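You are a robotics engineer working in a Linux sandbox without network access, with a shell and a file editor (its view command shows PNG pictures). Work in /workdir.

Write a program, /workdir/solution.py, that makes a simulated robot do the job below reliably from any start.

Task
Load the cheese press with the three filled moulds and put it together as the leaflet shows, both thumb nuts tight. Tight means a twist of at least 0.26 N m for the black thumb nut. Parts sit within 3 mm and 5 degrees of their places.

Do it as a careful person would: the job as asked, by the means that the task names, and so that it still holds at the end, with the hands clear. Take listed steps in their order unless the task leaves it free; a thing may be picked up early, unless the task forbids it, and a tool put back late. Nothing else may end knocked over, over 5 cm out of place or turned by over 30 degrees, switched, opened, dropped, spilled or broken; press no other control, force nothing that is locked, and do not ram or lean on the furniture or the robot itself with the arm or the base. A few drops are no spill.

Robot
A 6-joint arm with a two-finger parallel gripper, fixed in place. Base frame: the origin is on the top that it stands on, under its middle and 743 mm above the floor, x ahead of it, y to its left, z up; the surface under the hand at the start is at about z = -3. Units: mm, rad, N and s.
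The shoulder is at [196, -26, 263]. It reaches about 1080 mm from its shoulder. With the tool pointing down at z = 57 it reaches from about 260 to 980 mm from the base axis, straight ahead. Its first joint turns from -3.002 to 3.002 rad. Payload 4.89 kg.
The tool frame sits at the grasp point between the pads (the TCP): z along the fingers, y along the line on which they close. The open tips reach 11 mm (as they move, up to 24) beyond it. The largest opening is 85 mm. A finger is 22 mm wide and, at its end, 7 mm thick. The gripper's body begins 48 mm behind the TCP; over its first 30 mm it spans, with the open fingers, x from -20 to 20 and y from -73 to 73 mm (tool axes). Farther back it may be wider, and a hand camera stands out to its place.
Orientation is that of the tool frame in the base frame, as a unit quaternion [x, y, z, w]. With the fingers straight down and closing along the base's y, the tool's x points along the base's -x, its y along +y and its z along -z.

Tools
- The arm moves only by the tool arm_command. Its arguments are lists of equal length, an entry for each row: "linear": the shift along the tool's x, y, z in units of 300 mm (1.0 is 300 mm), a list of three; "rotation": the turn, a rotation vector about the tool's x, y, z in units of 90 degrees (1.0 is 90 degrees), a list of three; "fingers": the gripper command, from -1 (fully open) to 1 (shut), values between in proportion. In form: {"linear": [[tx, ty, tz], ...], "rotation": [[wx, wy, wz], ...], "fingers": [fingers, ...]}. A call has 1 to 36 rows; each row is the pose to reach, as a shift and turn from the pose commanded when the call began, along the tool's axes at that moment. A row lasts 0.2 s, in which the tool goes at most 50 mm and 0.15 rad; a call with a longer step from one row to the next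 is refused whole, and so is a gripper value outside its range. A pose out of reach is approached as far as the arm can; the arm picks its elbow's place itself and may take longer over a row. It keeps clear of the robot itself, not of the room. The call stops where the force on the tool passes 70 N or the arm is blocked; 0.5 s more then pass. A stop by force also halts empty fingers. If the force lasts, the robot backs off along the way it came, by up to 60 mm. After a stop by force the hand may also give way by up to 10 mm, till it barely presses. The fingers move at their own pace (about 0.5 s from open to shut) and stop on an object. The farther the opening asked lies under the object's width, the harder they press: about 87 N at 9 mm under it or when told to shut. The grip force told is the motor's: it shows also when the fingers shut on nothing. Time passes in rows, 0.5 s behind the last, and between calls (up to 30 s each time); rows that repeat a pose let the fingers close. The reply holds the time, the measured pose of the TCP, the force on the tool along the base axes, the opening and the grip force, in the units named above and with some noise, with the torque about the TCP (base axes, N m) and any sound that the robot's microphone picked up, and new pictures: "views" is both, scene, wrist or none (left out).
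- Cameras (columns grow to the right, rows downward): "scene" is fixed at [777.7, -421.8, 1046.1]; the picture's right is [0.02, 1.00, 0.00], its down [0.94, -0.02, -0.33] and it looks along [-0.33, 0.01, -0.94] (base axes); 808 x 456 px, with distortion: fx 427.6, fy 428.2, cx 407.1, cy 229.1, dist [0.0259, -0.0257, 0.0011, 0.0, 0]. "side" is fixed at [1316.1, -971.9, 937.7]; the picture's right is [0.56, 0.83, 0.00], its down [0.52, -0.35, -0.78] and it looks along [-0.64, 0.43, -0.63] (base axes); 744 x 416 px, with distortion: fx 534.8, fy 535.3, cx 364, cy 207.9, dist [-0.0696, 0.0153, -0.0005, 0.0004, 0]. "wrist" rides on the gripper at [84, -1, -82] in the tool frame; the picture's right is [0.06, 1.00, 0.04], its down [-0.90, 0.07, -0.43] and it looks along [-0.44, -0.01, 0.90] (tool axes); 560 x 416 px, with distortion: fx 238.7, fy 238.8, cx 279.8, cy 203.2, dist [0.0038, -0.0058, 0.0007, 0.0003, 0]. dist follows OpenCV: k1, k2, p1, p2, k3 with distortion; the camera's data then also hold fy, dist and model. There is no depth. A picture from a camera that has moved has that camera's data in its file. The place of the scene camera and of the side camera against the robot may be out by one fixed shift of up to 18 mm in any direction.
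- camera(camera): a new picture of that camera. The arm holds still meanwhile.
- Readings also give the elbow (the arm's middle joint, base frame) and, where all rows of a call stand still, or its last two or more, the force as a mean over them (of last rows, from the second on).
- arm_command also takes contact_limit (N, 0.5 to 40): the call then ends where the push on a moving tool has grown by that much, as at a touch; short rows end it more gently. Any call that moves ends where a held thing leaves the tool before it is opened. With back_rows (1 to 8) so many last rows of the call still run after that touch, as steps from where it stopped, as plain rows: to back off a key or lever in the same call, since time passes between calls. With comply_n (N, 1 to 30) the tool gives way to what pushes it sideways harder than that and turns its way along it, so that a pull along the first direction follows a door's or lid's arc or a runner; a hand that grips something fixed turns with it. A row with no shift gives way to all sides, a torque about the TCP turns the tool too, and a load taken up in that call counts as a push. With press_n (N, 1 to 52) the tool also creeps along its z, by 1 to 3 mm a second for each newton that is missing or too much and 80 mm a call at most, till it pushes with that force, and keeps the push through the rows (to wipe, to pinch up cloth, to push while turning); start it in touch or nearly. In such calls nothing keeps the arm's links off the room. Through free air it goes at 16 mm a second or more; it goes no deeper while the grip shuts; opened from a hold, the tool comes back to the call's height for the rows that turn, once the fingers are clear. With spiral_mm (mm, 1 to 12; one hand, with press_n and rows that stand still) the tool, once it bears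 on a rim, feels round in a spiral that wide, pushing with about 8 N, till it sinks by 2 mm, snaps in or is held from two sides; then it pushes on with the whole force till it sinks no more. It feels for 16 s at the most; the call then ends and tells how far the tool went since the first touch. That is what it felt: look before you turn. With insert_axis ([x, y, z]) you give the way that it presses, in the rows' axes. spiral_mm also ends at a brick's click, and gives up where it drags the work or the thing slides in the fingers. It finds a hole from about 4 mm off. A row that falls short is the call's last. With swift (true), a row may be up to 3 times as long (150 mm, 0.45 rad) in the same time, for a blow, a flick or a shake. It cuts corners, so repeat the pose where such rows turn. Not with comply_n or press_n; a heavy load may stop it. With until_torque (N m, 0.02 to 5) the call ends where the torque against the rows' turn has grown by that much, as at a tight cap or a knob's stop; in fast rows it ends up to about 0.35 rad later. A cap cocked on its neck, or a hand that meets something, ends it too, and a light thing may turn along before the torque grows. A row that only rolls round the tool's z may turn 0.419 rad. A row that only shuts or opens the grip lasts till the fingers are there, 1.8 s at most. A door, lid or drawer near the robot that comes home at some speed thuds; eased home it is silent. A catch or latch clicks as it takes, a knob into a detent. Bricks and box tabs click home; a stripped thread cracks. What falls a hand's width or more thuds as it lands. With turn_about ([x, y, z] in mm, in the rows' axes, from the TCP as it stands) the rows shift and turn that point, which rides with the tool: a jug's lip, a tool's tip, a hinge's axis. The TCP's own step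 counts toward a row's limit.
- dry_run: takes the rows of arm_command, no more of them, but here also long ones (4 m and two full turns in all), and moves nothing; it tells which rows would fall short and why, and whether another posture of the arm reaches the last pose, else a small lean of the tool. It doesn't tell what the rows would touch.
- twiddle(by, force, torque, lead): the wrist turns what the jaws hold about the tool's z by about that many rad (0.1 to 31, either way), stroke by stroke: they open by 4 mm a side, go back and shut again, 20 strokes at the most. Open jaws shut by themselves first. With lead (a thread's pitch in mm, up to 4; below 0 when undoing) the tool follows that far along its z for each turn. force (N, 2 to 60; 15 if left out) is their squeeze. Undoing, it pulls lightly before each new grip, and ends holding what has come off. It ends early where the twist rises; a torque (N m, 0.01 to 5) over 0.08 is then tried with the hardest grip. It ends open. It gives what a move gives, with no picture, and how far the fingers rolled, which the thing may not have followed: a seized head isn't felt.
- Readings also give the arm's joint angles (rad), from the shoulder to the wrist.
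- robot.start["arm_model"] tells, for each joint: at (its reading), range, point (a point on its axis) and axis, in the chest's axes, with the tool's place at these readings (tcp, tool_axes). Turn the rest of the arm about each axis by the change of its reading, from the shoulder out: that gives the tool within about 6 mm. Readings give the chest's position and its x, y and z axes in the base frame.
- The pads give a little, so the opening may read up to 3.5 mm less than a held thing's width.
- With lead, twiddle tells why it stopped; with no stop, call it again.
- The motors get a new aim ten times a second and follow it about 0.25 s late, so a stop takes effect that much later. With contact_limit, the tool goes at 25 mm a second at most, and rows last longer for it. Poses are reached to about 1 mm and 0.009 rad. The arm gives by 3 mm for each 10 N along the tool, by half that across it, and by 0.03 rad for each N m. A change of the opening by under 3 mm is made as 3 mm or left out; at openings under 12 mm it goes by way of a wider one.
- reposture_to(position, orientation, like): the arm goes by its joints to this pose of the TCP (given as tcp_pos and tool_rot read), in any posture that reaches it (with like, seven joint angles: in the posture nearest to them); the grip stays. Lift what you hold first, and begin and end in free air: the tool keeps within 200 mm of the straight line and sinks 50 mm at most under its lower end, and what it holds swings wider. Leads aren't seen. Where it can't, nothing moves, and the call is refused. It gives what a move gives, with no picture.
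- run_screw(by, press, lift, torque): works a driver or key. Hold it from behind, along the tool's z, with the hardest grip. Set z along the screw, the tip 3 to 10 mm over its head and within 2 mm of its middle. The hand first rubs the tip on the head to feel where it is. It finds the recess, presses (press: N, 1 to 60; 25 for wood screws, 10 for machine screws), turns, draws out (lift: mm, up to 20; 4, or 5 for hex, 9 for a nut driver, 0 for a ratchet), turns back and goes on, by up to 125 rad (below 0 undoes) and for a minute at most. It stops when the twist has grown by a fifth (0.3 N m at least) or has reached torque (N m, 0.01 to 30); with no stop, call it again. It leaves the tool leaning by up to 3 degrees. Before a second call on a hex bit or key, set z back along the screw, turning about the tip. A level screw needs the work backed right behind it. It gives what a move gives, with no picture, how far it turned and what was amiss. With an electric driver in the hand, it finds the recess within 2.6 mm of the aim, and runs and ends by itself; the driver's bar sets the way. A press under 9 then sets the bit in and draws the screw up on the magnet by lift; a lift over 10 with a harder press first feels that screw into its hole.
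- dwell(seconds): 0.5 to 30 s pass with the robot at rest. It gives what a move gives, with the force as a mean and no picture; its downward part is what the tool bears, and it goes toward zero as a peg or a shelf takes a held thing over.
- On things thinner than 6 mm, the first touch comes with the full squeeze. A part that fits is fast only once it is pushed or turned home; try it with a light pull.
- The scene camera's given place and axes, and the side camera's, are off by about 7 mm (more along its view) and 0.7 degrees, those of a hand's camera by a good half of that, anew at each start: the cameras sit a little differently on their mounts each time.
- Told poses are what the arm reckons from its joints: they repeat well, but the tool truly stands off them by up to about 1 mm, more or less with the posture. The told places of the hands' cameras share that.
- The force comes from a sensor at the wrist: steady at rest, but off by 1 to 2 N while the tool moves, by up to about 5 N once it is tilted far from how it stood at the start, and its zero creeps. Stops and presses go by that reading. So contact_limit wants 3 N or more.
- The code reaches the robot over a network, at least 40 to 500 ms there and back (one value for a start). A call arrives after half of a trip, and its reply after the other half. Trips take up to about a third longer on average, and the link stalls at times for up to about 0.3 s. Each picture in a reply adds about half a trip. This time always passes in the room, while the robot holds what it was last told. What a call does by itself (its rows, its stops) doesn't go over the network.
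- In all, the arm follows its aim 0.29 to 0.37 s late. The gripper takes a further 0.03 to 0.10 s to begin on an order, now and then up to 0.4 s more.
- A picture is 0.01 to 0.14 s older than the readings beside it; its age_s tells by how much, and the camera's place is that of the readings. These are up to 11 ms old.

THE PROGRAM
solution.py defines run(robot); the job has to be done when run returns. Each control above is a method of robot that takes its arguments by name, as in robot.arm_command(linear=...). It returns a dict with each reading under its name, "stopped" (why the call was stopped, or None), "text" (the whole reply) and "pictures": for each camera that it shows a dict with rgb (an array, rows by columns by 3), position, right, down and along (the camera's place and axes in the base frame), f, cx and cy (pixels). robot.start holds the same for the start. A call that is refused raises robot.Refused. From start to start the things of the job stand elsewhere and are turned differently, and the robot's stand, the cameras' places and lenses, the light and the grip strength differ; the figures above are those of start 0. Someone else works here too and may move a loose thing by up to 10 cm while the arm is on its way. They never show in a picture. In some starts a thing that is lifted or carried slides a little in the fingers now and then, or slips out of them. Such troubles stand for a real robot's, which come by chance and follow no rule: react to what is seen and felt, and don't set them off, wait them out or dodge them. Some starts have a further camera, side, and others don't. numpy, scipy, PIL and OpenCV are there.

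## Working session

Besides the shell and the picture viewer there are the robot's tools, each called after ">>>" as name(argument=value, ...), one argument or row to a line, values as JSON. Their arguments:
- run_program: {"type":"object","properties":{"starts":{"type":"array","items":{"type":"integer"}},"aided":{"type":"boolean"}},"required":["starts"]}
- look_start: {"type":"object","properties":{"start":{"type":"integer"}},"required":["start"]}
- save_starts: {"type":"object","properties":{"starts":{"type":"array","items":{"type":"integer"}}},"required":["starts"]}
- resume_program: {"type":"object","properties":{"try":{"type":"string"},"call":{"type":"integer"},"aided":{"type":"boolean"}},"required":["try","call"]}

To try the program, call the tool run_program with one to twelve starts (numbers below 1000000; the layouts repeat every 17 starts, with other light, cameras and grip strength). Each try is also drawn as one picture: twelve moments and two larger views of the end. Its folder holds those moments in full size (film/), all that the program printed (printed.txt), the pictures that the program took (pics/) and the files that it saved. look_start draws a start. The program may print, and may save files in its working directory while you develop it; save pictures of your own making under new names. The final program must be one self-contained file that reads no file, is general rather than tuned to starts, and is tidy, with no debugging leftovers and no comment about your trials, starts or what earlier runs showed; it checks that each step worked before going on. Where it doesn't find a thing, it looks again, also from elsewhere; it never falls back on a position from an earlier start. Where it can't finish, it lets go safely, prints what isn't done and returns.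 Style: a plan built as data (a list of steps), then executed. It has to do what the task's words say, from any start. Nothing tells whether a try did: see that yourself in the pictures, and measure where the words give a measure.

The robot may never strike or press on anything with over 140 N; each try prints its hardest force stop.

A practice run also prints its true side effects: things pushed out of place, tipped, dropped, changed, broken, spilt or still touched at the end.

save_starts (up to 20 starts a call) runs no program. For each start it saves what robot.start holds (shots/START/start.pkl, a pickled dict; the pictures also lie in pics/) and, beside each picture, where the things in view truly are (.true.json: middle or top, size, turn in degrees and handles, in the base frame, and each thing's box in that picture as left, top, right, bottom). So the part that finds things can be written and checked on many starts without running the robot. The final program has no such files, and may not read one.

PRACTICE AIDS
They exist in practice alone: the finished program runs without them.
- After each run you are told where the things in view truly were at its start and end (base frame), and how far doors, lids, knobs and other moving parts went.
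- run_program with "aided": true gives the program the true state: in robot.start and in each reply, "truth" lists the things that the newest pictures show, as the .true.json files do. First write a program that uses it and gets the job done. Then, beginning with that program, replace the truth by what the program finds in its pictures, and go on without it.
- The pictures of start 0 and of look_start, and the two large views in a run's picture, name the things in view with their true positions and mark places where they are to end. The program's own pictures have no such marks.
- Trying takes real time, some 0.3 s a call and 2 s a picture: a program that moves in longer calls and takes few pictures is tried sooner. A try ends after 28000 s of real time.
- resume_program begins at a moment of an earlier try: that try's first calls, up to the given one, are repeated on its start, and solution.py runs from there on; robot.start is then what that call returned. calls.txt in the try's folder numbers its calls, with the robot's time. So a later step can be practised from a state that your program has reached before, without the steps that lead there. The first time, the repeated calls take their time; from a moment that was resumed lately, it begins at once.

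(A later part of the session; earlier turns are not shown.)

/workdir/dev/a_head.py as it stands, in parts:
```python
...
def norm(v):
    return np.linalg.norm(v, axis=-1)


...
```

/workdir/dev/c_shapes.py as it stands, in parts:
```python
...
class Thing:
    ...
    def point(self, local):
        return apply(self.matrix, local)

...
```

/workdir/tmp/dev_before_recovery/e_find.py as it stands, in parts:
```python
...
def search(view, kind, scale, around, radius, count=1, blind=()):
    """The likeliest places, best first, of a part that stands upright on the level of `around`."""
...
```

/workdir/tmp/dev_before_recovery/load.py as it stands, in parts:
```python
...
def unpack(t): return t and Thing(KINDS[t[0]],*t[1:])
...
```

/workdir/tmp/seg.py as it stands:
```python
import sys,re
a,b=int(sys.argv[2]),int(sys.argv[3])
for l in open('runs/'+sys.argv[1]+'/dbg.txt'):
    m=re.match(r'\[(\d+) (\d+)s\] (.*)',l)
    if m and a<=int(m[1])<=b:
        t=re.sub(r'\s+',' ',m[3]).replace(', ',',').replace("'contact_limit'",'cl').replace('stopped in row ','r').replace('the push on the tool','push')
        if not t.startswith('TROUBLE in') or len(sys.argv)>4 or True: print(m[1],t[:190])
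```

```bash
cd /workdir && python3 tmp/seg.py 019_start10 685 712; echo; python3 tmp/seg.py 019_start10 558 572
```

```text
685  . 2 [531.2,-642.2,37.6] roll -0.887 F [0.6,-0.4,3.4] M [0.14,0.15,0.01] o 33.2 18.3 
687  . 6 [531.3,-641.9,102.0] roll -0.887 F [0.4,-0.6,0.1] M [0.07,0.06,-0.01] o 33.2 18.0 
688  hold True 
688 held thumb nut [-0. 0. 35.2] yaw 165.0 tilt 179.9 sc 0.75 seen d [ 0.07 -0. 0.05] r [-0. -0.01 -0. ] sc 0.29
689  . 17 [425.9,-306.0,207.3] roll -1.923 F [0.6,-0.6,0.3] M [0.07,0.09,0.01] o 33.2 18.9 
690  hold True 
690  base True d [ 0.21 0.36 -0. ] r [0. 0. 0.05] sc 0.00 [0.59,0.59]
691  . 3 [426.4,-304.8,194.4] roll -1.92 F [0.7,-0.3,1.0] M [0.04,0.11,0.01] o 33.2 17.9 
692  . 22 {cl: 7} [426.3,-305.9,185.2] roll -1.92 F [0.4,-0.9,1.3] M [0.01,0.09,0.02] o 33.2 18.3 STOP r14: the force on the tool changed by as much as was asked 
693  . 36 {'until_torque': 0.3} [426.3,-305.9,184.1] roll 2.676 F [-0.8,-2.9,0.6] M [-0.12,0.21,0.01] o 33.2 18.8 
694  . 4 [426.8,-304.7,187.4] roll 2.67 F [0.3,-0.7,0.0] M [0.08,0.06,0.0] o 33.2 19.0 
695  . 2 [426.7,-304.8,187.4] roll 2.669 F [0.6,-0.6,0.1] M [0.08,0.11,0.0] o 33.2 18.4 
695 thread False [ 0.47 -0.53 0.13]
695 lowered False thumb nut [-0.28 -0.4 5.47] F [ 0.47 -0.53 0.13]
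696  . 7 {cl: 12} [426.8,-304.6,207.7] roll 2.669 F [0.6,-0.2,0.1] M [0.02,0.1,-0.01] o 33.2 18.7 
697  . 34 [426.0,-304.9,206.4] roll -1.923 F [0.4,-0.9,0.1] M [0.13,0.09,0.01] o 33.2 18.4 
698  hold True 
698  base True d [-0. 0.38 -0. ] r [0. 0. 0.1] sc 0.00 [0.59,0.59]
699  . 3 [426.0,-305.2,194.3] roll -1.923 F [0.6,-0.5,0.8] M [0.06,0.11,0.02] o 33.2 18.9 
700  . 22 {cl: 7} [425.5,-305.9,182.0] roll -1.923 F [0.4,-2.8,1.0] M [0.09,0.14,-0.02] o 33.2 18.8 STOP r15: the force on the tool changed by as much as was asked 
701  . 2 {'press_n': 8,'spiral_mm': 2.5} [425.4,-306.0,182.0] roll -1.937 F [1.7,-1.3,1.1] M [0.04,0.18,0.0] o 33.2 18.8 STOP r2: it sank and bears again,or is held from two sides ['the tool wen
701  spiral -> 160.2
702  . 36 {'until_torque': 0.3} [425.7,-306.3,181.2] roll 2.679 F [0.9,0.5,3.9] M [0.05,0.24,0.04] o 33.2 18.3 
703  . 4 [425.7,-306.3,181.3] roll 2.677 F [1.8,-1.7,-8.5] M [0.08,0.14,0.0] o 33.2 18.4 
704  . 2 [425.7,-306.3,181.3] roll 2.676 F [1.3,-1.0,-8.9] M [0.11,0.15,0.04] o 33.2 19.1 
705  . 1 [425.7,-306.3,181.3] roll 2.676 F [0.3,0.7,-0.2] M [0.11,0.18,0.03] o 33.2 18.5 
705 thread True [ 0.3 0.7 -0.2]
705 lowered True thumb nut [ 0.59 1.03 -1.08] F [ 0.3 0.7 -0.2]
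705 === STEP run down thumb nut 122.0 real 1700
706  . 1 [425.7,-306.3,181.2] roll 2.676 F [1.1,-0.4,0.4] M [0.04,0.19,0.01] o 45.2 0.0 
707  . 2 [426.4,-305.3,179.1] roll 2.676 F [0.1,0.3,1.2] M [-0.05,0.04,0.0] o 45.2 0.0 
708  . 14 [426.5,-305.4,178.7] roll -2.826 F [0.6,-0.6,0.8] M [0.05,0.09,0.01] o 45.2 0.1 
709  . 1 [425.6,-305.8,179.0] roll -2.826 F [-1.9,-2.4,1.4] M [0.09,0.15,-0.01] o 33.2 18.6 
710  . 15 {'until_torque': 0.15} [425.5,-305.9,178.1] roll 2.869 F [-1.6,-2.4,0.7] M [0.02,0.1,0.02] o 33.2 19.2 
711  . 1 [426.5,-305.4,178.9] roll 2.88 F [0.1,-0.1,0.8] M [0.0,0.04,-0.01] o 44.5 0.1 
712  . 2 [425.4,-305.9,178.0] roll 2.878 F [1.1,-0.3,1.0] M [0.03,0.2,0.0] o 44.5 0.1 

558  hold True 
558 held thumb nut [-0. -0. 35.1] yaw -0.1 tilt 179.9 sc 0.78 seen d [-0.13 -0.01 -0.08] r [ 0. -0. -0.] sc 0.44
559  . 34 [648.1,-349.8,206.0] roll -2.112 F [0.6,0.4,0.5] M [-0.07,0.1,0.0] o 33.6 18.8 
560  hold True 
560  base True d [ 0.1 -0.02 0. ] r [0. 0. 0.02] sc 0.00 [0.66,0.66]
561  . 3 [647.8,-349.5,195.4] roll -2.112 F [0.6,-0.3,0.7] M [0.03,0.1,0.01] o 33.6 18.9 
562  . 23 {cl: 7} [647.9,-349.4,182.1] roll -2.11 F [1.0,-0.1,1.0] M [0.05,0.18,-0.01] o 33.6 18.5 STOP r19: the force on the tool changed by as much as was asked 
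563  . 36 {'until_torque': 0.3} [647.6,-349.5,181.5] roll 2.679 F [-1.7,-0.5,3.9] M [0.02,0.16,0.03] o 33.6 18.3 
564  . 4 [647.7,-349.5,181.5] roll 2.679 F [-0.2,-2.2,-4.7] M [-0.05,0.09,0.03] o 33.6 17.8 
565  . 2 [647.7,-349.4,181.5] roll 2.679 F [-0.2,-2.3,-5.2] M [-0.04,0.15,0.01] o 33.6 18.8 
566  . 1 [647.7,-349.4,181.5] roll 2.679 F [-1.7,-1.5,1.7] M [0.04,0.2,-0.02] o 33.6 18.0 
566 thread True [-1.7 -1.5 1.7]
566 lowered True thumb nut [ 0.65 0.53 -0.81] F [-1.7 -1.5 1.7]
566 === STEP run down thumb nut -122.0 real 1232
567  . 1 [648.0,-348.4,180.6] roll 2.677 F [0.4,0.0,0.7] M [-0.03,0.07,0.0] o 44.5 0.1 
568  . 2 [647.9,-348.7,178.6] roll 2.672 F [0.8,0.2,1.0] M [-0.05,0.13,0.01] o 44.5 0.0 
569  . 14 [648.2,-348.9,178.5] roll -2.834 F [0.9,0.1,1.0] M [-0.01,0.14,0.0] o 44.5 0.0 
570  . 1 [649.5,-348.1,179.0] roll -2.834 F [4.8,1.8,1.4] M [-0.04,0.0,0.0] o 33.2 19.5 
571  . 15 {'until_torque': 0.15} [650.0,-349.1,178.1] roll 2.883 F [6.2,-1.1,0.5] M [0.01,-0.08,0.03] o 33.2 19.7 
572  . 1 [649.9,-349.2,178.1] roll 2.887 F [1.0,-0.2,0.7] M [0.01,0.16,0.01] o 44.5 0.1 
```

```bash
cd /workdir && python3 tmp/seg.py 019_start6 666 735 | cut -c1-200; grep -h "spiral_mm" runs/01[789]*/dbg.txt | sed -E 's/.*(spiral_mm.: [0-9.]+).*F (\[[^]]*\]).*STOP (.*)/\1 \2 \3/' | cut -c1-260
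```

```text
667  . 6 [434.3,-239.8,97.5] roll 2.222 F [0.8,-0.6,-0.2] M [0.1,0.09,0.0] o 33.9 34.2 
668  hold True 
668 held thumb nut [-0.2 -0. 35.7] yaw -15.3 tilt 180.0 sc 0.73 seen d [-0.12 0. -0.05] r [-0. 0. -0.] sc 0.36
669  . 35 [449.3,-428.5,202.5] roll -1.962 F [0.1,-1.0,0.0] M [0.13,0.01,0.0] o 33.9 35.1 
670  hold True 
670  base True d [-0.32 0.33 -0. ] r [ 0. 0. -0.07] sc 0.00 [0.65,0.65]
671  . 3 [449.3,-428.2,190.3] roll -1.962 F [0.5,-0.7,-0.1] M [0.09,0.07,0.02] o 33.9 34.7 
672  . 23 {cl: 7} [449.1,-427.4,180.9] roll -1.96 F [0.4,-0.2,0.4] M [0.13,0.06,0.0] o 33.9 34.6 STOP r14: the force on the tool changed by as much as was asked 
673  . 36 {'until_torque': 0.3} [449.7,-427.0,178.7] roll 2.679 F [-1.5,3.7,-0.7] M [0.26,0.2,0.0] o 33.9 34.9 
674  . 4 [449.6,-428.1,183.2] roll 2.674 F [0.4,-0.9,-0.5] M [0.15,0.03,0.01] o 33.9 34.9 
675  . 2 [449.6,-428.0,183.1] roll 2.674 F [0.5,-0.9,-0.4] M [0.14,0.05,0.01] o 33.9 34.9 
675 thread False [ 0.5 -0.93 -0.37]
675 lowered False thumb nut [-0.4 0.32 5.89] F [ 0.5 -0.93 -0.37]
676  . 7 {cl: 12} [450.0,-427.9,202.7] roll 2.674 F [1.0,-0.8,-0.8] M [0.11,0.13,0.01] o 33.9 34.9 
677  . 35 [449.3,-427.8,202.3] roll -1.958 F [0.5,-0.9,-0.3] M [0.12,0.06,0.0] o 33.9 34.6 
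678  hold True 
678  base True d [-0.03 0.06 0. ] r [ 0. 0. -0.08] sc 0.00 [0.64,0.64]
679  . 3 [449.4,-428.1,190.3] roll -1.958 F [0.5,-1.0,0.1] M [0.14,0.06,0.0] o 33.9 35.1 
680  . 23 {cl: 7} [449.6,-427.0,180.8] roll -1.958 F [0.4,-1.1,-0.3] M [0.17,0.04,0.0] o 33.9 34.6 STOP r14: the force on the tool changed by as much as was asked 
681  . 2 {'press_n': 8,'spiral_mm': 2.5} [447.7,-423.4,177.7] roll -1.967 F [-1.5,-1.9,7.2] M [0.11,-0.09,-0.01] o 33.9 33.6 ['the tool went since the first touch: [-2.0,3.0,0.1]']
681  spiral -> 160.7
682  . 36 {'until_torque': 0.3} [446.8,-423.6,176.5] roll 2.688 F [-5.0,-0.1,10.4] M [0.24,0.04,0.03] o 33.9 33.1 
683  . 4 [446.8,-423.6,176.5] roll 2.688 F [-3.4,-2.7,0.8] M [0.18,0.01,-0.02] o 33.9 33.3 
684  . 2 [446.8,-423.6,176.5] roll 2.69 F [-3.6,-3.0,1.0] M [0.19,-0.02,-0.02] o 33.9 32.5 
684 thread False [-3.38 -2.83 0.98]
684 lowered False thumb nut [ 5. 1.82 -1.11] F [-3.38 -2.83 0.98]
685  . 9 {cl: 12} [447.6,-422.9,176.7] roll 2.69 F [0.4,-0.7,-0.1] M [0.15,0.0,-0.02] o 33.9 32.5 STOP r4: the force on the tool changed by as much as was asked 
686  . 2 [447.6,-422.9,176.7] roll 2.69 F [0.5,-1.1,-0.1] M [0.16,0.04,0.0] o 43.7 0.1 
687  . 3 [448.0,-422.7,221.9] roll 2.69 F [0.4,-0.9,-0.6] M [0.14,0.06,0.01] o 43.7 0.2 
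687 TROUBLE in seat the thumb nut sticks on its way in
687 TROUBLE in fit the thumb nut sticks on its way in
688  . 2 [448.0,-422.7,221.7] roll 2.69 F [0.3,-1.1,-0.7] M [0.16,0.04,0.0] o 53.5 0.0 
689  . 3 [447.7,-422.5,266.9] roll 2.69 F [0.2,-0.8,-0.3] M [0.12,0.03,-0.01] o 53.5 0.1 
690  . 33 [408.7,-454.0,330.0] roll -1.822 F [0.6,-0.7,-0.4] M [0.1,0.08,0.01] o 85.1 0.0 
691 suspects [ 447.42 -422.74 152.58] [([467.0,-409.0,122.0],0.61),([485.0,-394.0,77.0],0.5),([507.0,-393.0,32.0],0.45),([519.0,-387.0,6.0],0.41),([255.0,-354.0,32.0],0.41)]
692  . 7 [461.9,-438.0,192.1] roll -2.452 F [0.8,-1.2,-0.1] M [0.17,0.1,-0.01] o 85.1 0.0 
694  . 13 [438.1,-403.9,192.6] roll -0.887 F [0.7,-1.3,-0.2] M [0.2,0.07,0.0] o 85.1 0.0 
696  . 13 [472.9,-379.7,191.8] roll 0.764 F [0.5,-1.4,-0.1] M [0.21,0.05,-0.01] o 85.1 0.0 
698  . 13 [496.5,-413.9,191.8] roll 2.335 F [0.2,-0.6,-0.2] M [0.11,0.03,0.01] o 85.1 0.1 
699 inspect hunt thumb nut [ 475.9 -405.9 115.2] yaw -72.0 tilt 53.0 sc 0.61 -> thumb nut [ 448. -423.3 141.1] yaw -19.9 tilt 0.2 sc 0.58 TRUE off [ 0.1 -0.3 -0.4] [('tilt',0)]
699  grip thumb nut 0.1 lean 0 w 33 open 51 depth 11 slack 4.3
700  . 2 [477.4,-429.1,222.4] roll 2.334 F [1.0,-0.8,-0.4] M [0.14,0.13,0.01] o 85.1 0.1 
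702  . 13 [454.6,-394.1,222.7] roll 0.759 F [0.8,-1.1,0.1] M [0.16,0.1,0.02] o 85.1 0.1 
704  . 13 [419.1,-416.8,222.8] roll -0.887 F [0.8,-0.8,-0.3] M [0.12,0.09,0.02] o 85.1 0.1 
706  . 13 [441.1,-453.0,222.5] roll -2.456 F [0.4,-0.6,-0.4] M [0.07,0.05,-0.01] o 85.1 0.2 
707 inspect approach thumb nut [ 448. -423.3 141.1] yaw -19.9 tilt 0.2 sc 0.58 -> thumb nut [ 448.2 -423.3 140.9] yaw 160.5 tilt 0.8 sc 0.63 TRUE off [ 0. -0.4 -0.5] [('tilt',0)]
707 approach thumb nut [ 447.9 -423.5 140.9] yaw 160.5 tilt 0.0 sc 0.63
707  sits False d [-1.68 3.99 -0.99] r [ 0. 0. 54.] sc 0.63
707  grip thumb nut 0.1 lean 0 w 33 open 51 depth 11 slack 4.3
708  . 2 [448.3,-422.8,240.9] roll -2.553 F [0.3,-1.3,-0.2] M [0.18,0.01,0.01] o 85.1 0.1 
709  . 5 [447.9,-423.3,203.1] roll -2.553 F [0.6,-0.8,-0.1] M [0.12,0.06,0.01] o 51.2 0.0 
710  shows reach_for thumb nut 0.69
711  . 10 {cl: 6} [448.1,-423.0,176.0] roll -2.553 F [0.5,-0.7,0.0] M [0.12,0.06,0.03] o 51.2 0.1 
712  shows reach_for thumb nut 0.68
713  . 2 [448.0,-423.0,176.2] roll -2.557 F [1.7,2.1,0.5] M [0.12,0.07,0.0] o 33.9 35.0 
715  . 6 [447.8,-423.4,240.2] roll -2.557 F [1.3,-1.9,-18.7] M [0.3,0.46,0.11] o 33.9 33.6 
716  hold True 
716 held thumb nut [ 0.3 0. 35.1] yaw 105.0 tilt 179.8 sc 0.63 seen d [-0.13 0. -0.07] r [-0. -0.01 0. ] sc 0.46
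717  . 6 [449.6,-426.2,203.1] roll -1.962 F [0.7,5.1,-9.2] M [0.25,0.45,0.09] o 33.9 33.7 
718  hold True 
718  base False d [-7.49 2.52 0. ] r [ 0. 0. -6.03] sc 0.00 [0.17,0.39]
719  . 2 [453.7,-422.5,200.8] roll -2.018 F [0.4,-3.5,-17.1] M [0.18,0.49,0.02] o 33.9 33.5 
720  hold True 
720  base False d [ 0.65 -0.37 -0. ] r [ 0. 0. -1.07] sc 0.00 [0.32,0.33]
721  . 2 [456.9,-422.6,200.8] roll -1.995 F [0.1,-3.4,-17.1] M [0.26,0.42,0.02] o 33.9 33.8 
722  hold True 
722  base False d [ 0.52 -0.28 -0. ] r [ 0. 0. -0.94] sc 0.00 [0.32,0.36]
723  . 2 [459.2,-422.2,200.6] roll -1.979 F [0.1,-2.1,-16.3] M [0.3,0.37,0.08] o 33.9 33.9 
724  hold True 
724  base False d [ 1.39 -0.48 0. ] r [ 0. 0. -0.94] sc 0.00 [0.32,0.32]
725  . 3 [462.8,-420.6,191.1] roll -1.96 F [0.6,3.6,-9.6] M [0.11,0.25,0.04] o 33.9 33.3 
726  . 24 {cl: 7} [462.0,-421.9,180.1] roll -1.967 F [0.7,0.7,-12.1] M [0.03,0.16,0.02] o 33.9 32.5 STOP r16: the force on the tool changed by as much as was asked 
727  . 36 {'until_torque': 0.3} [462.1,-423.3,178.4] roll 2.681 F [0.3,3.0,-11.6] M [0.35,-0.11,0.01] o 33.9 31.8 
728  . 4 [462.1,-423.8,180.2] roll 2.679 F [1.1,-3.3,-18.0] M [0.5,-0.07,-0.02] o 33.9 32.4 
729  . 2 [462.1,-423.8,180.2] roll 2.679 F [0.9,-3.3,-17.6] M [0.51,-0.09,-0.02] o 33.9 31.6 
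730  . 1 [462.1,-423.2,179.0] roll 2.679 F [-0.3,1.6,-12.6] M [0.38,-0.07,-0.03] o 33.9 31.9 
730 thread True [ -0.3 1.6 -12.6]
730 lowered True thumb nut [ 0.31 -0.19 2.11] F [ -0.3 1.6 -12.6]
730 === STEP run down thumb nut 122.0 real 2062
731  . 1 [462.9,-423.9,178.7] roll 2.679 F [0.4,-0.9,0.0] M [0.15,0.03,0.02] o 45.6 0.0 
732  . 2 [462.5,-422.6,173.2] roll 2.688 F [0.4,-1.3,0.2] M [0.19,0.05,0.01] o 45.6 0.0 
733  . 14 [462.3,-423.1,173.1] roll -2.817 F [0.5,-0.7,-0.1] M [0.1,0.07,0.0] o 45.6 0.1 
734  . 1 [462.4,-423.0,173.3] roll -2.815 F [0.3,-0.5,-0.1] M [0.05,0.03,-0.01] o 33.6 34.9 
735  . 15 {'until_torque': 0.15} [462.7,-423.4,172.2] roll 2.869 F [2.9,-3.3,0.1] M [0.32,-0.27,0.04] o 33.6 34.3 
spiral_mm': 2.5 [0.3, 0.5, -0.3] stopped in row 2: it sank and bears again, or is held from two sides ['the tool went since the first touch: [0.5, -2.2, -1.8]']
[230 442s]    . 2 {'press_n': 8, 'spiral_mm': 2.5} [652.4, -303.1, 146.7] roll 0.665 F [-0.7, -6.2, 8.7] M [-0.12, 0.12, 0.0] o 18.0 29.6  ['the tool went since the first touch: [-1.3, 1.2, -2.4]']
spiral_mm': 2.5 [1.8, 0.1, 0.6] stopped in row 2: it sank and bears again, or is held from two sides ['the tool went since the first touch: [-0.1, 0.1, 0.0]']
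spiral_mm': 2.5 [1.7, -1.3, 1.1] stopped in row 2: it sank and bears again, or is held from two sides ['the tool went since the first touch: [-0.2, -0.1, 0.0]']
[193 406s]    . 2 {'press_n': 8, 'spiral_mm': 2.5} [507.1, -319.8, 116.4] roll -0.529 F [2.4, -0.7, 6.1] M [0.05, 0.0, -0.02] o 21.1 39.0  ['the tool went since the first touch: [-1.0, -1.0, -0.1]']
spiral_mm': 2.5 [-0.6, -0.4, 1.6] stopped in row 2: it sank and bears again, or is held from two sides ['the tool went since the first touch: [-0.3, 2.5, -3.4]']
[42 119s]    . 2 {'press_n': 8, 'spiral_mm': 2.5} [488.0, -556.5, 22.4] roll 0.171 F [-4.3, 1.7, 9.5] M [-0.68, 0.0, -0.27] o 56.8 46.9  ['the tool went since the first touch: [3.1, 4.1, -3.0]']
[62 164s]    . 2 {'press_n': 8, 'spiral_mm': 2.5} [482.6, -544.6, 66.8] roll 0.543 F [-0.8, -2.7, 8.3] M [-0.13, -0.08, -0.06] o 47.3 22.2  ['the tool went since the first touch: [-1.5, -0.3, -0.1]']
spiral_mm': 4 [0.4, 0.2, 1.0] stopped in row 2: it sank and bears again, or is held from two sides ['the tool went since the first touch: [-2.0, 2.4, -9.4]']
[204 432s]    . 2 {'press_n': 8, 'spiral_mm': 2.5} [499.3, -597.4, 100.0] roll 2.512 F [-2.6, -1.5, 8.9] M [0.02, 0.14, 0.01] o 19.9 28.8  ['the tool went since the first touch: [-0.2, 1.4, -0.1]']
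spiral_mm': 2.5 [0.6, -0.5, 2.3] stopped in row 2: it sank and bears again, or is held from two sides ['the tool went since the first touch: [-0.6, 0.4, -47.4]']
[681 1400s]    . 2 {'press_n': 8, 'spiral_mm': 2.5} [447.7, -423.4, 177.7] roll -1.967 F [-1.5, -1.9, 7.2] M [0.11, -0.09, -0.01] o 33.9 33.6  ['the tool went since the first touch: [-2.0, 3.0, 0.1]']
spiral_mm': 2.5 [1.9, -0.6, -2.7] stopped in row 2: it sank and bears again, or is held from two sides ['the tool went since the first touch: [4.6, -0.2, -17.0]']
spiral_mm': 2.5 [0.3, 1.4, -0.5] stopped in row 2: it sank and bears again, or is held from two sides ['the tool went since the first touch: [0.9, 2.9, -7.8]']
[440 810s]    . 2 {'press_n': 8, 'spiral_mm': 2.5} [511.8, -416.2, 132.4] roll -0.272 F [-4.4, 1.1, 8.7] M [-0.44, -0.46, -0.24] o 30.3 62.1  ['the tool went since the first touch: [0.8, 0.8, -0.8]']
[442 828s]    . 2 {'press_n': 8, 'spiral_mm': 2.5} [512.0, -417.8, 130.1] roll -0.309 F [-4.0, 0.3, 7.5] M [-0.48, -0.45, -0.34] o 30.3 61.5  ['the tool went since the first touch: [0.0, -0.9, -2.2]']
[444 848s]    . 2 {'press_n': 8, 'spiral_mm': 2.5} [509.4, -417.5, 125.3] roll -0.372 F [0.8, 0.1, 4.4] M [-0.14, -0.24, 0.03] o 30.3 61.3  ['the tool went since the first touch: [-3.0, 0.0, -4.8]']
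```

```bash
cd /workdir && cat > tmp/felt.py <<'E'
import sys,re,glob,collections
out=collections.defaultdict(list)
for run in sorted(glob.glob('runs/01[5-9]_*')):
    stops=[]; z=None
    try: L=open(run+'/dbg.txt')
    except: continue
    for l in L:
        m=re.search(r'\. (\d+) (\{.*?\})? ?\[(.*?)\] roll',l)
        if m:
            z=eval(m[3])[2]
            if 'STOP' in l and 'contact_limit' in l: stops.append(z)
        if '  base ' in l or 'held ' in l: stops=[]
        m=re.search(r'lowered (\w+) (.*?) \[(.*?)\]',l)
        if m and stops:
            f=float(m[3].split()[2]); out[m[2]].append(('' if m[1]=='True' else 'F')+'/'.join(f'{f+s-z:.1f}' for s in stops))
for k,v in out.items(): print(k,' '.join(v))
E
python3 tmp/felt.py; python3 tmp/seg.py 019_start6 36 46
```

```text
drip block -0.9 -0.1 -0.2 -0.4 -0.4 -0.6 -1.2 -0.2 -0.8 1.3 -0.3 -0.5 -0.9 -1.4 -0.3 -0.3 -1.1 -0.5 0.6 3.1 -0.3 -0.1
mould 1.9 -0.6 -0.0 0.6 0.0 0.6 1.0 1.0 -0.7 0.1 2.1 1.9 0.8 1.0 -1.0 1.0 0.6 0.3 1.5 0.4 0.3 0.9 1.0 0.4 0.4 -0.0 -0.3 -0.5 1.6 0.6 -0.2 1.0 1.4 0.7 -0.8 0.5 0.4 0.4 2.7 2.0 0.5 -1.1 3.7 1.6 1.2 0.7 -0.3 -0.6 -0.9 1.3 1.0 2.5 1.6 0.6 1.0 F10.2 0.8 0.1 0.1 0.1 0.5 2.2 1.0 -0.2
follower 1.2 0.7 0.8 1.8 1.8 1.5 1.5 2.0 2.0 1.6 1.7 0.7 1.1 1.0 1.2 2.2 1.8 1.3 2.3 1.5 1.2 1.4 1.3 2.5 2.4 1.7 2.5 -0.1 1.2 1.4 2.3 3.0 1.3 2.0 2.6 1.1 1.3 1.9 2.1 1.6 2.0 2.1 2.2 1.5 1.7 2.2 6.0 0.3 2.1 1.8 2.0 0.3 6.1 2.2 0.8 1.7 2.3 2.2 2.5 2.5
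wooden bar 1.2 1.5 1.6 1.0 1.7 1.1 1.1 1.4 2.4 1.7 1.0 1.2 2.8 1.9 2.6 1.9 2.5 1.6 26.7/9.5/6.9 2.0
spring -1.8 0.6 -0.9 -0.6 47.5 -0.7 -1.8 -2.2 1.0 0.8 0.1 -0.3 -1.6 46.7 -1.1 0.2 -0.9 1.1 -1.1 -0.9 -0.5 -3.1 0.5 -1.1 0.9 -0.6 0.1 0.3 -1.2 1.1 -0.8 -0.6
thumb nut F2.5 -1.0 0.5 0.5 -3.4 -2.2 -2.6 -1.4 -1.3 -0.5 -1.6 -0.3 2.5 2.7 -0.6 0.9 F3.4 2.5 -0.2 F3.3 1.7 0.7 1.4 1.8 2.2 F3.0 0.8 1.8 0.5 F3.7 F3.2 3.2 1.8 2.3
steel bar -5.1 1.8 1.5 1.4 0.3 0.2 1.4 3.0 1.6 0.8 3.2 2.8
36  . 6 [450.8,-338.2,86.0] roll 2.293 F [0.1,-0.1,-0.8] M [-0.01,0.01,-0.01] o 57.1 45.9 
37  hold True 
37 held drip block [20.2 -0. 23. ] yaw 180.0 tilt 179.8 sc 0.92 seen d [-0.02 -0.01 0.43] r [ 0. -0.08 -0.01] sc 0.81
38  . 29 [485.2,-560.8,48.5] roll 0.154 F [0.0,0.0,-0.5] M [0.0,-0.02,0.0] o 56.8 46.1 
39  hold True 
39  base True d [ 0.19 0.06 -0. ] r [ 0. 0. -0.04] sc 0.00 [0.59,0.59]
40  . 3 [485.2,-560.7,36.8] roll 0.154 F [0.2,0.0,-0.6] M [-0.02,0.0,0.03] o 56.8 46.1 
41  . 24 {cl: 7} [485.1,-560.4,25.9] roll 0.152 F [-0.1,0.2,0.5] M [0.15,0.02,0.02] o 56.8 46.2 STOP r17: the force on the tool changed by as much as was asked 
42  . 2 {'press_n': 8,'spiral_mm': 2.5} [488.0,-556.5,22.4] roll 0.171 F [-4.3,1.7,9.5] M [-0.68,0.0,-0.27] o 56.8 46.9 ['the tool went since the first touch: [3.1,4.1,-3.0]']
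42  spiral -> 9.6
42 lowered True drip block [ 3.53 -4.93 -0.4 ] F [-0.52 -0.08 6.99]
43  . 2 [488.0,-556.3,22.4] roll 0.169 F [0.3,-0.1,-0.3] M [0.03,0.06,-0.02] o 67.2 0.0 
44  . 3 [489.5,-556.2,63.3] roll 0.162 F [0.1,0.2,-0.2] M [-0.03,0.03,0.01] o 67.2 0.0 
45  base False d [ 5.52 -2.9 -0. ] r [ 0. 0. -0.68] sc 0.00 [0.15,0.44]
45  sits True d [-0.11 1.16 -0.81] r [ 0. 0. -0.1] sc 0.47
45 === STEP fit mould 0.0 real 182
45  grip mould 30.3 lean -20 w 47 open 65 depth 28 slack 11.3
45  grip mould 0.1 lean 0 w 47 open 65 depth 28 slack 11.3
45  grip mould 0.0 lean 0 w 47 open 65 depth 28 slack 11.3
45  grip mould 0.0 lean 0 w 47 open 65 depth 28 slack 11.3
46  . 13 [356.1,-850.0,192.9] roll 0.178 F [0.1,-0.1,-0.3] M [0.05,-0.01,-0.01] o 85.1 0.1 
```

```bash
cd /workdir && cat > tmp/basev.py <<'E'
import sys,re,glob,collections
import numpy as np
sc=collections.defaultdict(list)
for run in sorted(glob.glob('runs/01[7-9]_*')):
    step=''
    for l in open(run+'/dbg.txt'):
        if 'STEP' in l: step=re.search(r'STEP (\D+)',l)[1].strip(' -'); 
        if 'lowered' in l: step=step.rstrip('+')+'+'
        if 'held ' in l: step=step.rstrip('+')
        m=re.search(r'\[(\d+) .* base (\w+) d \[(.*?)\] r \[(.*?)\] sc \S+ \[(.*)\]',l)
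        if m:
            d=np.array(m[3].split(),float); r=float(m[4].split()[2]); s=eval(m[5])
            sc[step].append((max(s),np.hypot(*d[:2])/.4,abs(r)/.4,m[2]=='True'))
            if m[2]=='False': print(run[5:],m[1],step,d[:2],r,s)
for k,v in sc.items():
    v=np.array(v); t=v[v[:,3]>0]; print(f'{k:22s}',len(v),'score',np.percentile(v[:,0],[0,10,50]).round(2),'shift',np.percentile(t[:,1],[50,90]).round(2),'yaw',np.percentile(t[:,2],[50,90]).round(2))
E
python3 tmp/basev.py
```

```text
017_start0 224 fit spring [ 0.28 -0.59] -0.49 (0.69, 0.69)
017_start0 253 fit steel bar+ [-0.65 -1.63] -0.12 (0.67, 0.68)
017_start0 410 tighten thumb nut [ 0.25 -0.06] -0.76 (0.42, 0.39)
017_start0 451 tighten thumb nut [-1.16  1.03] -0.24 (0.44, 0.44)
017_start0 476 undo [ 2.65 -6.51] -5.82 (0.35, 0.48)
017_start0 478 undo [-0.14 -1.21] -0.22 (0.46, 0.42)
017_start1 200 fit spring [-0.74 -0.72] -0.3 (0.67, 0.67)
017_start1 306 fit thumb nut [-0.24  0.54] -0.7 (0.44, 0.46)
017_start1 375 level thumb nut [-0.11  1.9 ] 0.84 (0.74, 0.74)
017_start1 489 tighten thumb nut [-2.83 -5.9 ] -2.82 (0.23, 0.3)
017_start1 491 tighten thumb nut [-3.16 -1.16] -1.87 (0.3, 0.81)
017_start1 506 undo [ 1.09 -0.08] -0.81 (0.78, 0.78)
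017_start15 202 fit spring [ 0.3  -0.79] 0.61 (0.69, 0.69)
017_start15 225 fit spring [ 0.63 -0.11] -0.68 (0.68, 0.68)
017_start8 355 fit thumb nut [ 1.7  -0.51] 0.07 (0.61, 0.61)
017_start8 479 tighten thumb nut [ 1.29 -1.24] -0.21 (0.59, 0.58)
019_start3 729 tighten thumb nut [-1.19  1.22] 1.06 (0.64, 0.64)
019_start4 253 fit wooden bar [1.15 0.94] -0.23 (0.55, 0.27)
019_start4 309 fit spring [-1.38 -0.78] 0.45 (0.48, 0.48)
019_start4 433 fit thumb nut [1.93 0.88] 0.27 (0.52, 0.51)
019_start4 495 level thumb nut [-0.93 -1.37] 0.36 (0.55, 0.55)
019_start4 604 tighten thumb nut [1.75 0.23] -0.13 (0.5, 0.5)
019_start4 677 tighten thumb nut [-1.11 -1.06] -0.01 (0.59, 0.59)
019_start5 388 fit spring [-0.42 -0.15] -0.76 (0.5, 0.5)
019_start5 617 fit thumb nut [0.87 1.55] -0.35 (0.7, 0.7)
019_start5 775 tighten thumb nut [0.42 1.86] -0.51 (0.65, 0.64)
019_start5 793 tighten thumb nut [ 0.65 -1.58] 0.52 (0.63, 0.63)
019_start5 808 tighten thumb nut [0.76 1.51] -0.4 (0.63, 0.63)
019_start6 45 fit drip block+ [ 5.52 -2.9 ] -0.68 (0.15, 0.44)
019_start6 65 fit mould+ [-1.15  3.22] -0.08 (0.57, 0.63)
019_start6 136 fit mould [-0.78  3.12] -0.07 (0.37, 0.56)
019_start6 718 fit thumb nut [-7.49  2.52] -6.03 (0.17, 0.39)
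019_start6 720 fit thumb nut [ 0.65 -0.37] -1.07 (0.32, 0.33)
019_start6 722 fit thumb nut [ 0.52 -0.28] -0.94 (0.32, 0.36)
019_start6 724 fit thumb nut [ 1.39 -0.48] -0.94 (0.32, 0.32)
019_start6 756 level thumb nut [ 0.41 -2.14] -0.42 (0.51, 0.51)
019_start6 825 tighten thumb nut [-0.94  1.52] 0.25 (0.54, 0.54)
019_start6 839 tighten thumb nut [ 1.4  -1.34] -0.39 (0.53, 0.53)
019_start9 431 fit wooden bar [0.45 1.7 ] -1.35 (0.36, 0.36)
019_start9 451 fit wooden bar+ [-0.59 -3.94] 0.72 (0.34, 0.39)
019_start9 480 fit wooden bar [-2.07 -2.83] 2.28 (0.65, 0.65)
fit drip block         19 score [0.46 0.49 0.61] shift [0.28 0.6 ] yaw [0.1  0.27]
fit drip block+        18 score [0.41 0.46 0.56] shift [0.3  0.47] yaw [0.12 0.21]
fit mould              57 score [0.4  0.47 0.56] shift [0.42 0.78] yaw [0.15 0.35]
fit mould+             54 score [0.4  0.46 0.58] shift [0.34 0.52] yaw [0.05 0.18]
fit follower           49 score [0.4  0.49 0.59] shift [0.43 0.66] yaw [0.12 0.29]
fit follower+          48 score [0.4  0.49 0.59] shift [0.25 0.61] yaw [0.08 0.25]
fit wooden bar         20 score [0.35 0.43 0.67] shift [0.6  0.99] yaw [0.08 0.3 ]
fit wooden bar+        17 score [0.39 0.42 0.54] shift [0.24 0.86] yaw [0.08 0.14]
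fit spring             33 score [0.46 0.46 0.63] shift [0.64 1.04] yaw [0.12 0.42]
fit spring+            26 score [0.4  0.49 0.58] shift [0.26 0.78] yaw [0.08 0.31]
fit steel bar          12 score [0.56 0.6  0.63] shift [0.48 0.98] yaw [0.08 0.25]
fit steel bar+         12 score [0.55 0.57 0.66] shift [0.29 0.57] yaw [0.05 0.2 ]
fit thumb nut          30 score [0.32 0.37 0.56] shift [0.48 1.11] yaw [0.08 0.22]
level thumb nut        15 score [0.41 0.51 0.64] shift [0.72 1.25] yaw [0.16 0.38]
tighten thumb nut      43 score [0.3  0.46 0.63] shift [0.53 1.25] yaw [0.1  0.37]
undo                   7 score [0.46 0.47 0.56] shift [0.53 0.93] yaw [0.15 0.26]
fit thumb nut+         6 score [0.47 0.48 0.62] shift [0.23 0.63] yaw [0.11 0.22]
```

```bash
cd /workdir && cat dev/load.py && cat > tmp/posterr.py <<'E'
exec(open('dev/load.py').read())
import re,glob
np.set_printoptions(precision=1,suppress=True,linewidth=200)
A=[];Bl=[]
for run in sorted(glob.glob('runs/01[79]_*')):
    txt=open(run+'/dbg.txt').read()
    if 'thread True' not in txt: continue
    L=pickle.load(open(run+'/log.pkl','rb'))
    b0=unpack(next(r for r in L if r['tag']=='close_in')['base'])
    lines=txt.split('\n')
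    for i,l in enumerate(lines):
        if 'thread ' in l:
            n=int(l[1:].split()[0]); r=max((r for r in L if r['n']<n),key=lambda r:r['n']); r2=min((r for r in L if r['n']>n),key=lambda r:r['n'])
            P=[re.search(r'\. (\d+) (\{.*?\})? ?\[(.*?)\] roll (\S+) F \[(.*?)\]',x) for x in lines[i-9:i]]; P=[p for p in P if p]
            k=[j for j,p in enumerate(P) if p[1]=='36'][-1]
            stop=np.array(eval(P[k-1][3])); end=np.array(eval(P[-1][3]))
            h=unpack(r['held']); aimed=(r['tool']@h.T)[:3,3]; off=aimed-r['tool'][:3,3]
            post=min((b0.point((x,0,0)) for x in(-122,122)),key=lambda p:norm((p-stop)[:2]))
            print(run[5:],n,'True' in l,'stop-post0',(stop+off-post)[:2],'end-post0',(end-post)[:2],'F',np.array(eval(P[-1][5]))[:2],'off',off[:2])
            if 'True' in l: A.append(np.r_[(stop+off-post)[:2],(end-post)[:2]])
    del L
A=np.array(A); A=A[norm(A)<5]; print(A.mean(0),A.std(0))
E
python3 tmp/posterr.py
```

```text
import pickle,glob,json,sys,time,os
for f in sorted(glob.glob('/workdir/dev/[a-z]_*.py')): exec(compile(open(f).read(),f,'exec'))
def reading_pose(r): return pose(r['tcp_pos'],Rotation.from_quat(r['tool_rot']).as_rotvec())
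def wrist_views(L):
    V=[]
    for r in L:
        if 'wrist' in r['pictures']:
            v=View(r['pictures']['wrist'],r['opening']); v.tool=reading_pose(r); v.tag=r['tag']; v.truth=r.get('truth'); V.append(v)
    return V
def draw(m,k=3,size=None):
    im=cv2.resize(np.clip(m.view.rgb,0,255).astype(np.uint8),None,fx=k,fy=k,interpolation=cv2.INTER_CUBIC)
    for p,n,o,w in zip(m.pixels,m.normals,m.offset,m.weight):
        a=tuple(np.int32(np.round((p+.5)*k-.5))); b=tuple(np.int32(np.round((p+n*o+.5)*k-.5)))
        cv2.line(im,a,b,(255,255,0),1); cv2.circle(im,a,1,(255,0,255) if w>.4 else (0,255,255),-1)
    if size and len(m.pixels):
        c=(m.pixels.min(0)+m.pixels.max(0))/2*k; h=(np.ptp(m.pixels,axis=0).max()/2+10)*k
        f=size/(2*h); im=cv2.warpAffine(im,np.array([[f,0,-f*(c[0]-h)],[0,f,-f*(c[1]-h)]]),(size,size),flags=cv2.INTER_AREA)
    elif size: im=cv2.resize(im,(size,size))
    return im
def sheet(ims,nc,name='tmp/o.png'):
    ims=list(ims)
    while len(ims)%nc: ims.append(ims[0]*0)
    cv2.imwrite(name,np.vstack([np.hstack(ims[i:i+nc]) for i in range(0,len(ims),nc)])[...,::-1])
def log_view(r):
    cam,p=list(r['pictures'].items())[0]
    v=View(p,r['opening']); v.T=r['T']; v.tool=r['tool']; v.cast=r['cast']; v.truth=r['truth']; return v
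KINDS={k.name:k for k in (BASE,BLOCK,MOULD,FOLLOWER,WOOD,SPRING,STEEL,NUT,LEAFLET)}
def unpack(t): return t and Thing(KINDS[t[0]],*t[1:])
def kind_of(name): return next((k for w,k in (('nut',NUT),('spring',SPRING),('follower',FOLLOWER),('mould',MOULD),('steel top',STEEL),('wooden',WOOD),('block',BLOCK)) if w in name),None)
def crop(v,c,r,size):
    p=v.project(c); h=r*v.focal[0]/(apply(inverse(v.T),c)[2]); f=size/(2*h)
    M=np.array([[f,0,-f*(p[0]-h)],[0,f,-f*(p[1]-h)]])
    return cv2.warpAffine(np.clip(v.rgb,0,255).astype(np.uint8),M,(size,size),flags=cv2.INTER_CUBIC),MTraceback (most recent call last):
  File "/workdir/tmp/posterr.py", line 9, in <module>
    b0=unpack(next(r for r in L if r['tag']=='close_in')['base'])
              ~~~~^^^^^^^^^^^^^^^^^^^^^^^^^^^^^^^^^^^^^^
StopIteration
```

```bash
cd /workdir && sed -i "s/r\['tag'\]=='close_in'/r['loose']/" tmp/posterr.py && python3 tmp/posterr.py
```

```text
017_start0 273 True stop-post0 [-1.  -1.3] end-post0 [-0.8 -1.6] F [-2.4  0. ] off [0.1 0.1]
017_start0 313 True stop-post0 [-0.3 -2.6] end-post0 [-0.9 -2.7] F [-0.4  1.4] off [-0.  -0.2]
017_start1 272 True stop-post0 [-0.  -0.3] end-post0 [-0.4 -0.4] F [-2.3 -2. ] off [0.1 0.5]
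017_start1 314 True stop-post0 [0.3 0.9] end-post0 [-2.1  0.4] F [-0.5  0. ] off [ 0.1 -2.3]
017_start15 273 True stop-post0 [-0.7  0.1] end-post0 [-0.7  0.1] F [-3.4  2.3] off [0.1 0.3]
017_start15 312 True stop-post0 [ 0.4 -1. ] end-post0 [ 0.3 -1.3] F [-0.5  1. ] off [0.1 0.2]
017_start8 310 False stop-post0 [0.5 0. ] end-post0 [1.1 0.2] F [0.8 0.1] off [0.3 0.1]
017_start8 322 True stop-post0 [-0.9  0.4] end-post0 [-2.3  0.8] F [0.5 1.4] off [-0.2 -0.7]
017_start8 363 True stop-post0 [0.4 0.7] end-post0 [0.8 0.3] F [-4.3  1.9] off [0.3 0.8]
019_start10 566 True stop-post0 [-0.1  0.3] end-post0 [-0.3  0.1] F [-1.7 -1.5] off [-0.   0.2]
019_start10 695 False stop-post0 [1.3 0.5] end-post0 [1.7 1.5] F [ 0.6 -0.6] off [-0.   0.1]
019_start10 705 True stop-post0 [0.6 0.2] end-post0 [0.7 0. ] F [0.3 0.7] off [ 0.2 -0.1]
019_start11 462 True stop-post0 [-0.3 -0.4] end-post0 [-0.7 -0.1] F [-1.2 -3.4] off [-0. -0.]
019_start11 585 True stop-post0 [-0.5  0.3] end-post0 [-0.7  0.1] F [-5.2 -0.9] off [0.1 0.3]
019_start3 457 True stop-post0 [0.2 0. ] end-post0 [-0.  -0.3] F [-1.2  0.3] off [0.  0.2]
019_start3 540 True stop-post0 [0.5 0.6] end-post0 [0.3 0.2] F [-4.5  3.9] off [0.1 0.3]
019_start4 404 True stop-post0 [-1.1  0.6] end-post0 [-1.5  0. ] F [-3.5  1.2] off [0.2 0.2]
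019_start4 440 False stop-post0 [1.1 0.9] end-post0 [1.4 0.5] F [ 0.4 -0.1] off [0.2 0.3]
019_start4 452 True stop-post0 [0.8 2.9] end-post0 [-3.1  1.9] F [-2.1 -1.6] off [ 0.2 -2. ]
019_start5 564 True stop-post0 [0.  0.5] end-post0 [-1.2  0.4] F [-4.  -4.5] off [-0.1 -0.1]
019_start5 625 True stop-post0 [0.2 0.9] end-post0 [-0.8  1. ] F [-1.4 -1.7] off [-0.4 -0.5]
019_start6 438 True stop-post0 [2.1 2.9] end-post0 [1.6 3. ] F [-0.2 -0.5] off [ 0.2 -0.1]
019_start6 675 False stop-post0 [4.9 4.6] end-post0 [5.3 3.8] F [ 0.5 -0.9] off [0.1 0.3]
019_start6 684 False stop-post0 [3.7 8.3] end-post0 [2.5 8.2] F [-3.6 -3. ] off [ 0.3 -0. ]
019_start6 730 True stop-post0 [17.6  9.7] end-post0 [17.8  8.6] F [-0.3  1.6] off [-0.1 -0.2]
019_start7 609 True stop-post0 [1.  0.4] end-post0 [ 0.4 -0.3] F [-0.3  0.9] off [0.1 0.5]
019_start7 644 True stop-post0 [-0.5  0.4] end-post0 [-0.8  0.3] F [-3.5  4.1] off [0. 0.]
[ 0.   0.3 -0.6  0.1] [0.7 1.2 1.1 1.1]
```

```bash
cd /workdir && python3 tmp/seg.py 019_start4 186 196; python3 tmp/seg.py 019_start6 197 207; grep -h -B1 "plate " runs/019_*/dbg.txt | grep -c plate; for r in runs/019_*; do grep -m1 "contact_limit': 4" $r/dbg.txt | cut -c30-150; grep -m1 " plate " $r/dbg.txt; done
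```

```text
186  . 6 [728.9,-596.8,115.6] roll 2.265 F [0.5,-0.4,-1.1] M [0.04,0.05,0.0] o 21.7 40.2 
187  hold True 
187 held follower [-0.2 -0. 47.8] yaw -0.1 tilt 179.9 sc 0.72 seen d [ 0.42 -0.01 0.22] r [0. 0.02 0. ] sc 0.51
188  . 24 [507.3,-317.9,149.4] roll -0.541 F [0.7,-0.4,-0.4] M [0.07,0.08,-0.01] o 21.1 39.1 
189  hold True 
189  base True d [-0.08 -0.21 -0. ] r [0. 0. 0.05] sc 0.00 [0.6,0.6]
190  . 3 [507.8,-318.8,136.2] roll -0.541 F [0.6,0.0,-0.5] M [-0.01,0.08,0.0] o 21.1 39.5 
191  . 15 {cl: 5} [507.8,-318.6,121.0] roll -0.541 F [0.4,-0.2,0.1] M [0.01,0.04,0.0] o 21.1 39.7 
192  . 21 {cl: 7} [508.1,-318.9,116.3] roll -0.541 F [0.5,-0.5,0.7] M [0.03,0.07,-0.01] o 21.1 39.4 STOP r10: the force on the tool changed by as much as was asked 
193  . 2 {'press_n': 8,'spiral_mm': 2.5} [507.1,-319.8,116.4] roll -0.529 F [2.4,-0.7,6.1] M [0.05,0.0,-0.02] o 21.1 39.0 ['the tool went since the first touch: [-1.0,-1.0,-0.1]']
193  spiral -> 67.1
193 lowered True follower [-0.96 -1.44 6.11] F [0.14 0.43 7.46]
194  . 2 [507.0,-319.7,116.4] roll -0.527 F [0.7,-0.3,-0.6] M [0.05,0.09,-0.02] o 31.3 0.0 
195  . 3 [505.8,-319.3,157.6] roll -0.548 F [0.5,-0.2,-0.6] M [0.01,0.07,-0.01] o 31.3 0.1 
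196  base True d [ 0.01 -0.27 -0. ] r [0. 0. 0.03] sc 0.00 [0.57,0.57]
196  sits True d [ 0.06 -1.56 1.84] r [0. 0. 0.] sc 0.56
196 === STEP fit follower 68.0 real 509
196  grip follower 30.4 lean 35 w 22 open 40 depth 23 slack 7.0
197  . 6 [444.7,-837.2,104.9] roll 2.096 F [0.4,-0.7,-1.2] M [0.1,0.02,0.01] o 19.9 28.6 
198  hold True 
198 held follower [-2.7 -0. 46. ] yaw -14.9 tilt 174.9 sc 0.79 seen d [0.08 0. 0.02] r [0. 0.01 0. ] sc 0.64
199  . 16 [499.6,-598.4,130.9] roll 2.498 F [0.3,-0.7,0.0] M [0.1,0.02,0.03] o 19.9 28.7 
200  hold True 
200  base True d [-0.06 -0.16 0. ] r [ 0. 0. -0.08] sc 0.00 [0.54,0.54]
201  . 3 [499.4,-598.3,118.5] roll 2.498 F [0.2,-0.3,0.1] M [0.04,0.03,0.03] o 19.9 29.4 
202  . 14 {cl: 5} [499.0,-598.3,104.5] roll 2.498 F [0.6,-0.4,-0.7] M [0.06,0.06,0.03] o 19.9 28.7 
203  . 20 {cl: 7} [499.5,-598.7,100.0] roll 2.498 F [0.4,-0.3,0.7] M [0.07,0.05,0.03] o 19.9 28.4 STOP r9: the force on the tool changed by as much as was asked 
204  . 2 {'press_n': 8,'spiral_mm': 2.5} [499.3,-597.4,100.0] roll 2.512 F [-2.6,-1.5,8.9] M [0.02,0.14,0.01] o 19.9 28.8 ['the tool went since the first touch: [-0.2,1.4,-0.1]']
204  spiral -> 67.1
204 lowered True follower [ 0.64 -0.07 6.14] F [0.15 0.31 7.39]
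205  . 2 [499.6,-597.2,100.1] roll 2.51 F [0.2,-0.7,-0.4] M [0.11,-0.01,0.03] o 30.0 0.0 
206  . 3 [496.0,-594.4,140.5] roll 2.498 F [0.4,-0.4,-0.9] M [0.06,0.03,0.0] o 30.0 0.0 
207  base True d [-0.16 -0.18 -0. ] r [ 0. 0. -0.] sc 0.00 [0.49,0.49]
207  sits True d [0.15 0.75 1.61] r [0. 0. 0.] sc 0.73
207 === STEP fit follower 68.0 real 574
207  grip follower 18.1 lean -10 w 21 open 39 depth 13 slack 5.3
207  grip follower 18.1 lean -10 w 21 open 39 depth 13 slack 5.3
10
mit': 4} [537.0, -328.1, 30.6] roll -2.217 F [0.6, -0.3, 1.1] M [0.02, 0.1, 0.02] o 19.9 0.0 STOP stopped in row 23: the 
[23 46s] plate 7.037028744533579 seen 5.228028909965804
mit': 4} [667.8, -178.8, 27.7] roll -1.517 F [0.1, 0.1, 1.0] M [-0.05, 0.04, 0.01] o 20.0 0.0 STOP stopped in row 23: the
[23 50s] plate 4.140524096681997 seen 2.7914163819498237
mit': 4} [589.5, -185.3, 26.6] roll -1.77 F [-0.6, -0.6, 0.1] M [0.08, -0.14, -0.01] o 20.0 0.1 STOP stopped in row 24: t
[23 50s] plate 3.040524096681999 seen 1.3861850637665505
mit': 4} [567.2, -455.0, 32.8] roll -2.302 F [0.8, 0.5, 0.8] M [-0.06, 0.16, 0.0] o 19.5 0.0 STOP stopped in row 24: the 
[23 51s] plate 9.223489031059572 seen 8.080476354091545
mit': 4} [525.3, -296.9, 33.2] roll -1.454 F [0.1, -0.2, 1.1] M [0.06, 0.03, 0.03] o 20.4 0.0 STOP stopped in row 21: the
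[23 52s] plate 9.654947444830349 seen 6.6734862114955975
mit': 4} [571.8, -293.8, 35.2] roll -2.698 F [0.5, 0.0, 0.8] M [-0.03, 0.05, 0.01] o 20.5 0.0 STOP stopped in row 23: the
[23 54s] plate 11.658663808808996 seen 9.522886294095494
mit': 4} [484.8, -494.5, 29.0] roll -0.88 F [-0.1, 0.2, 0.9] M [-0.02, 0.0, 0.0] o 19.5 0.0 STOP stopped in row 22: the f
[23 50s] plate 5.4234890310595745 seen 3.060548794194345
mit': 4} [479.6, -541.2, 23.6] roll -1.412 F [-0.4, -0.4, 0.8] M [0.07, -0.08, 0.0] o 19.9 0.1 STOP stopped in row 24: th
[23 50s] plate 0.03702874453357907 seen -1.499984637120404
mit': 4} [539.0, -330.5, 28.7] roll -2.3 F [0.0, -0.4, 0.8] M [0.04, -0.02, 0.01] o 19.9 0.0 STOP stopped in row 23: the 
[23 47s] plate 5.137028744533577 seen 3.27285142424956
mit': 4} [504.3, -422.1, 31.6] roll -2.023 F [-0.5, 0.6, 1.0] M [-0.06, -0.04, -0.01] o 20.1 0.2 STOP stopped in row 23: 
[23 44s] plate 8.044063634480523 seen 6.5138500855805015
```

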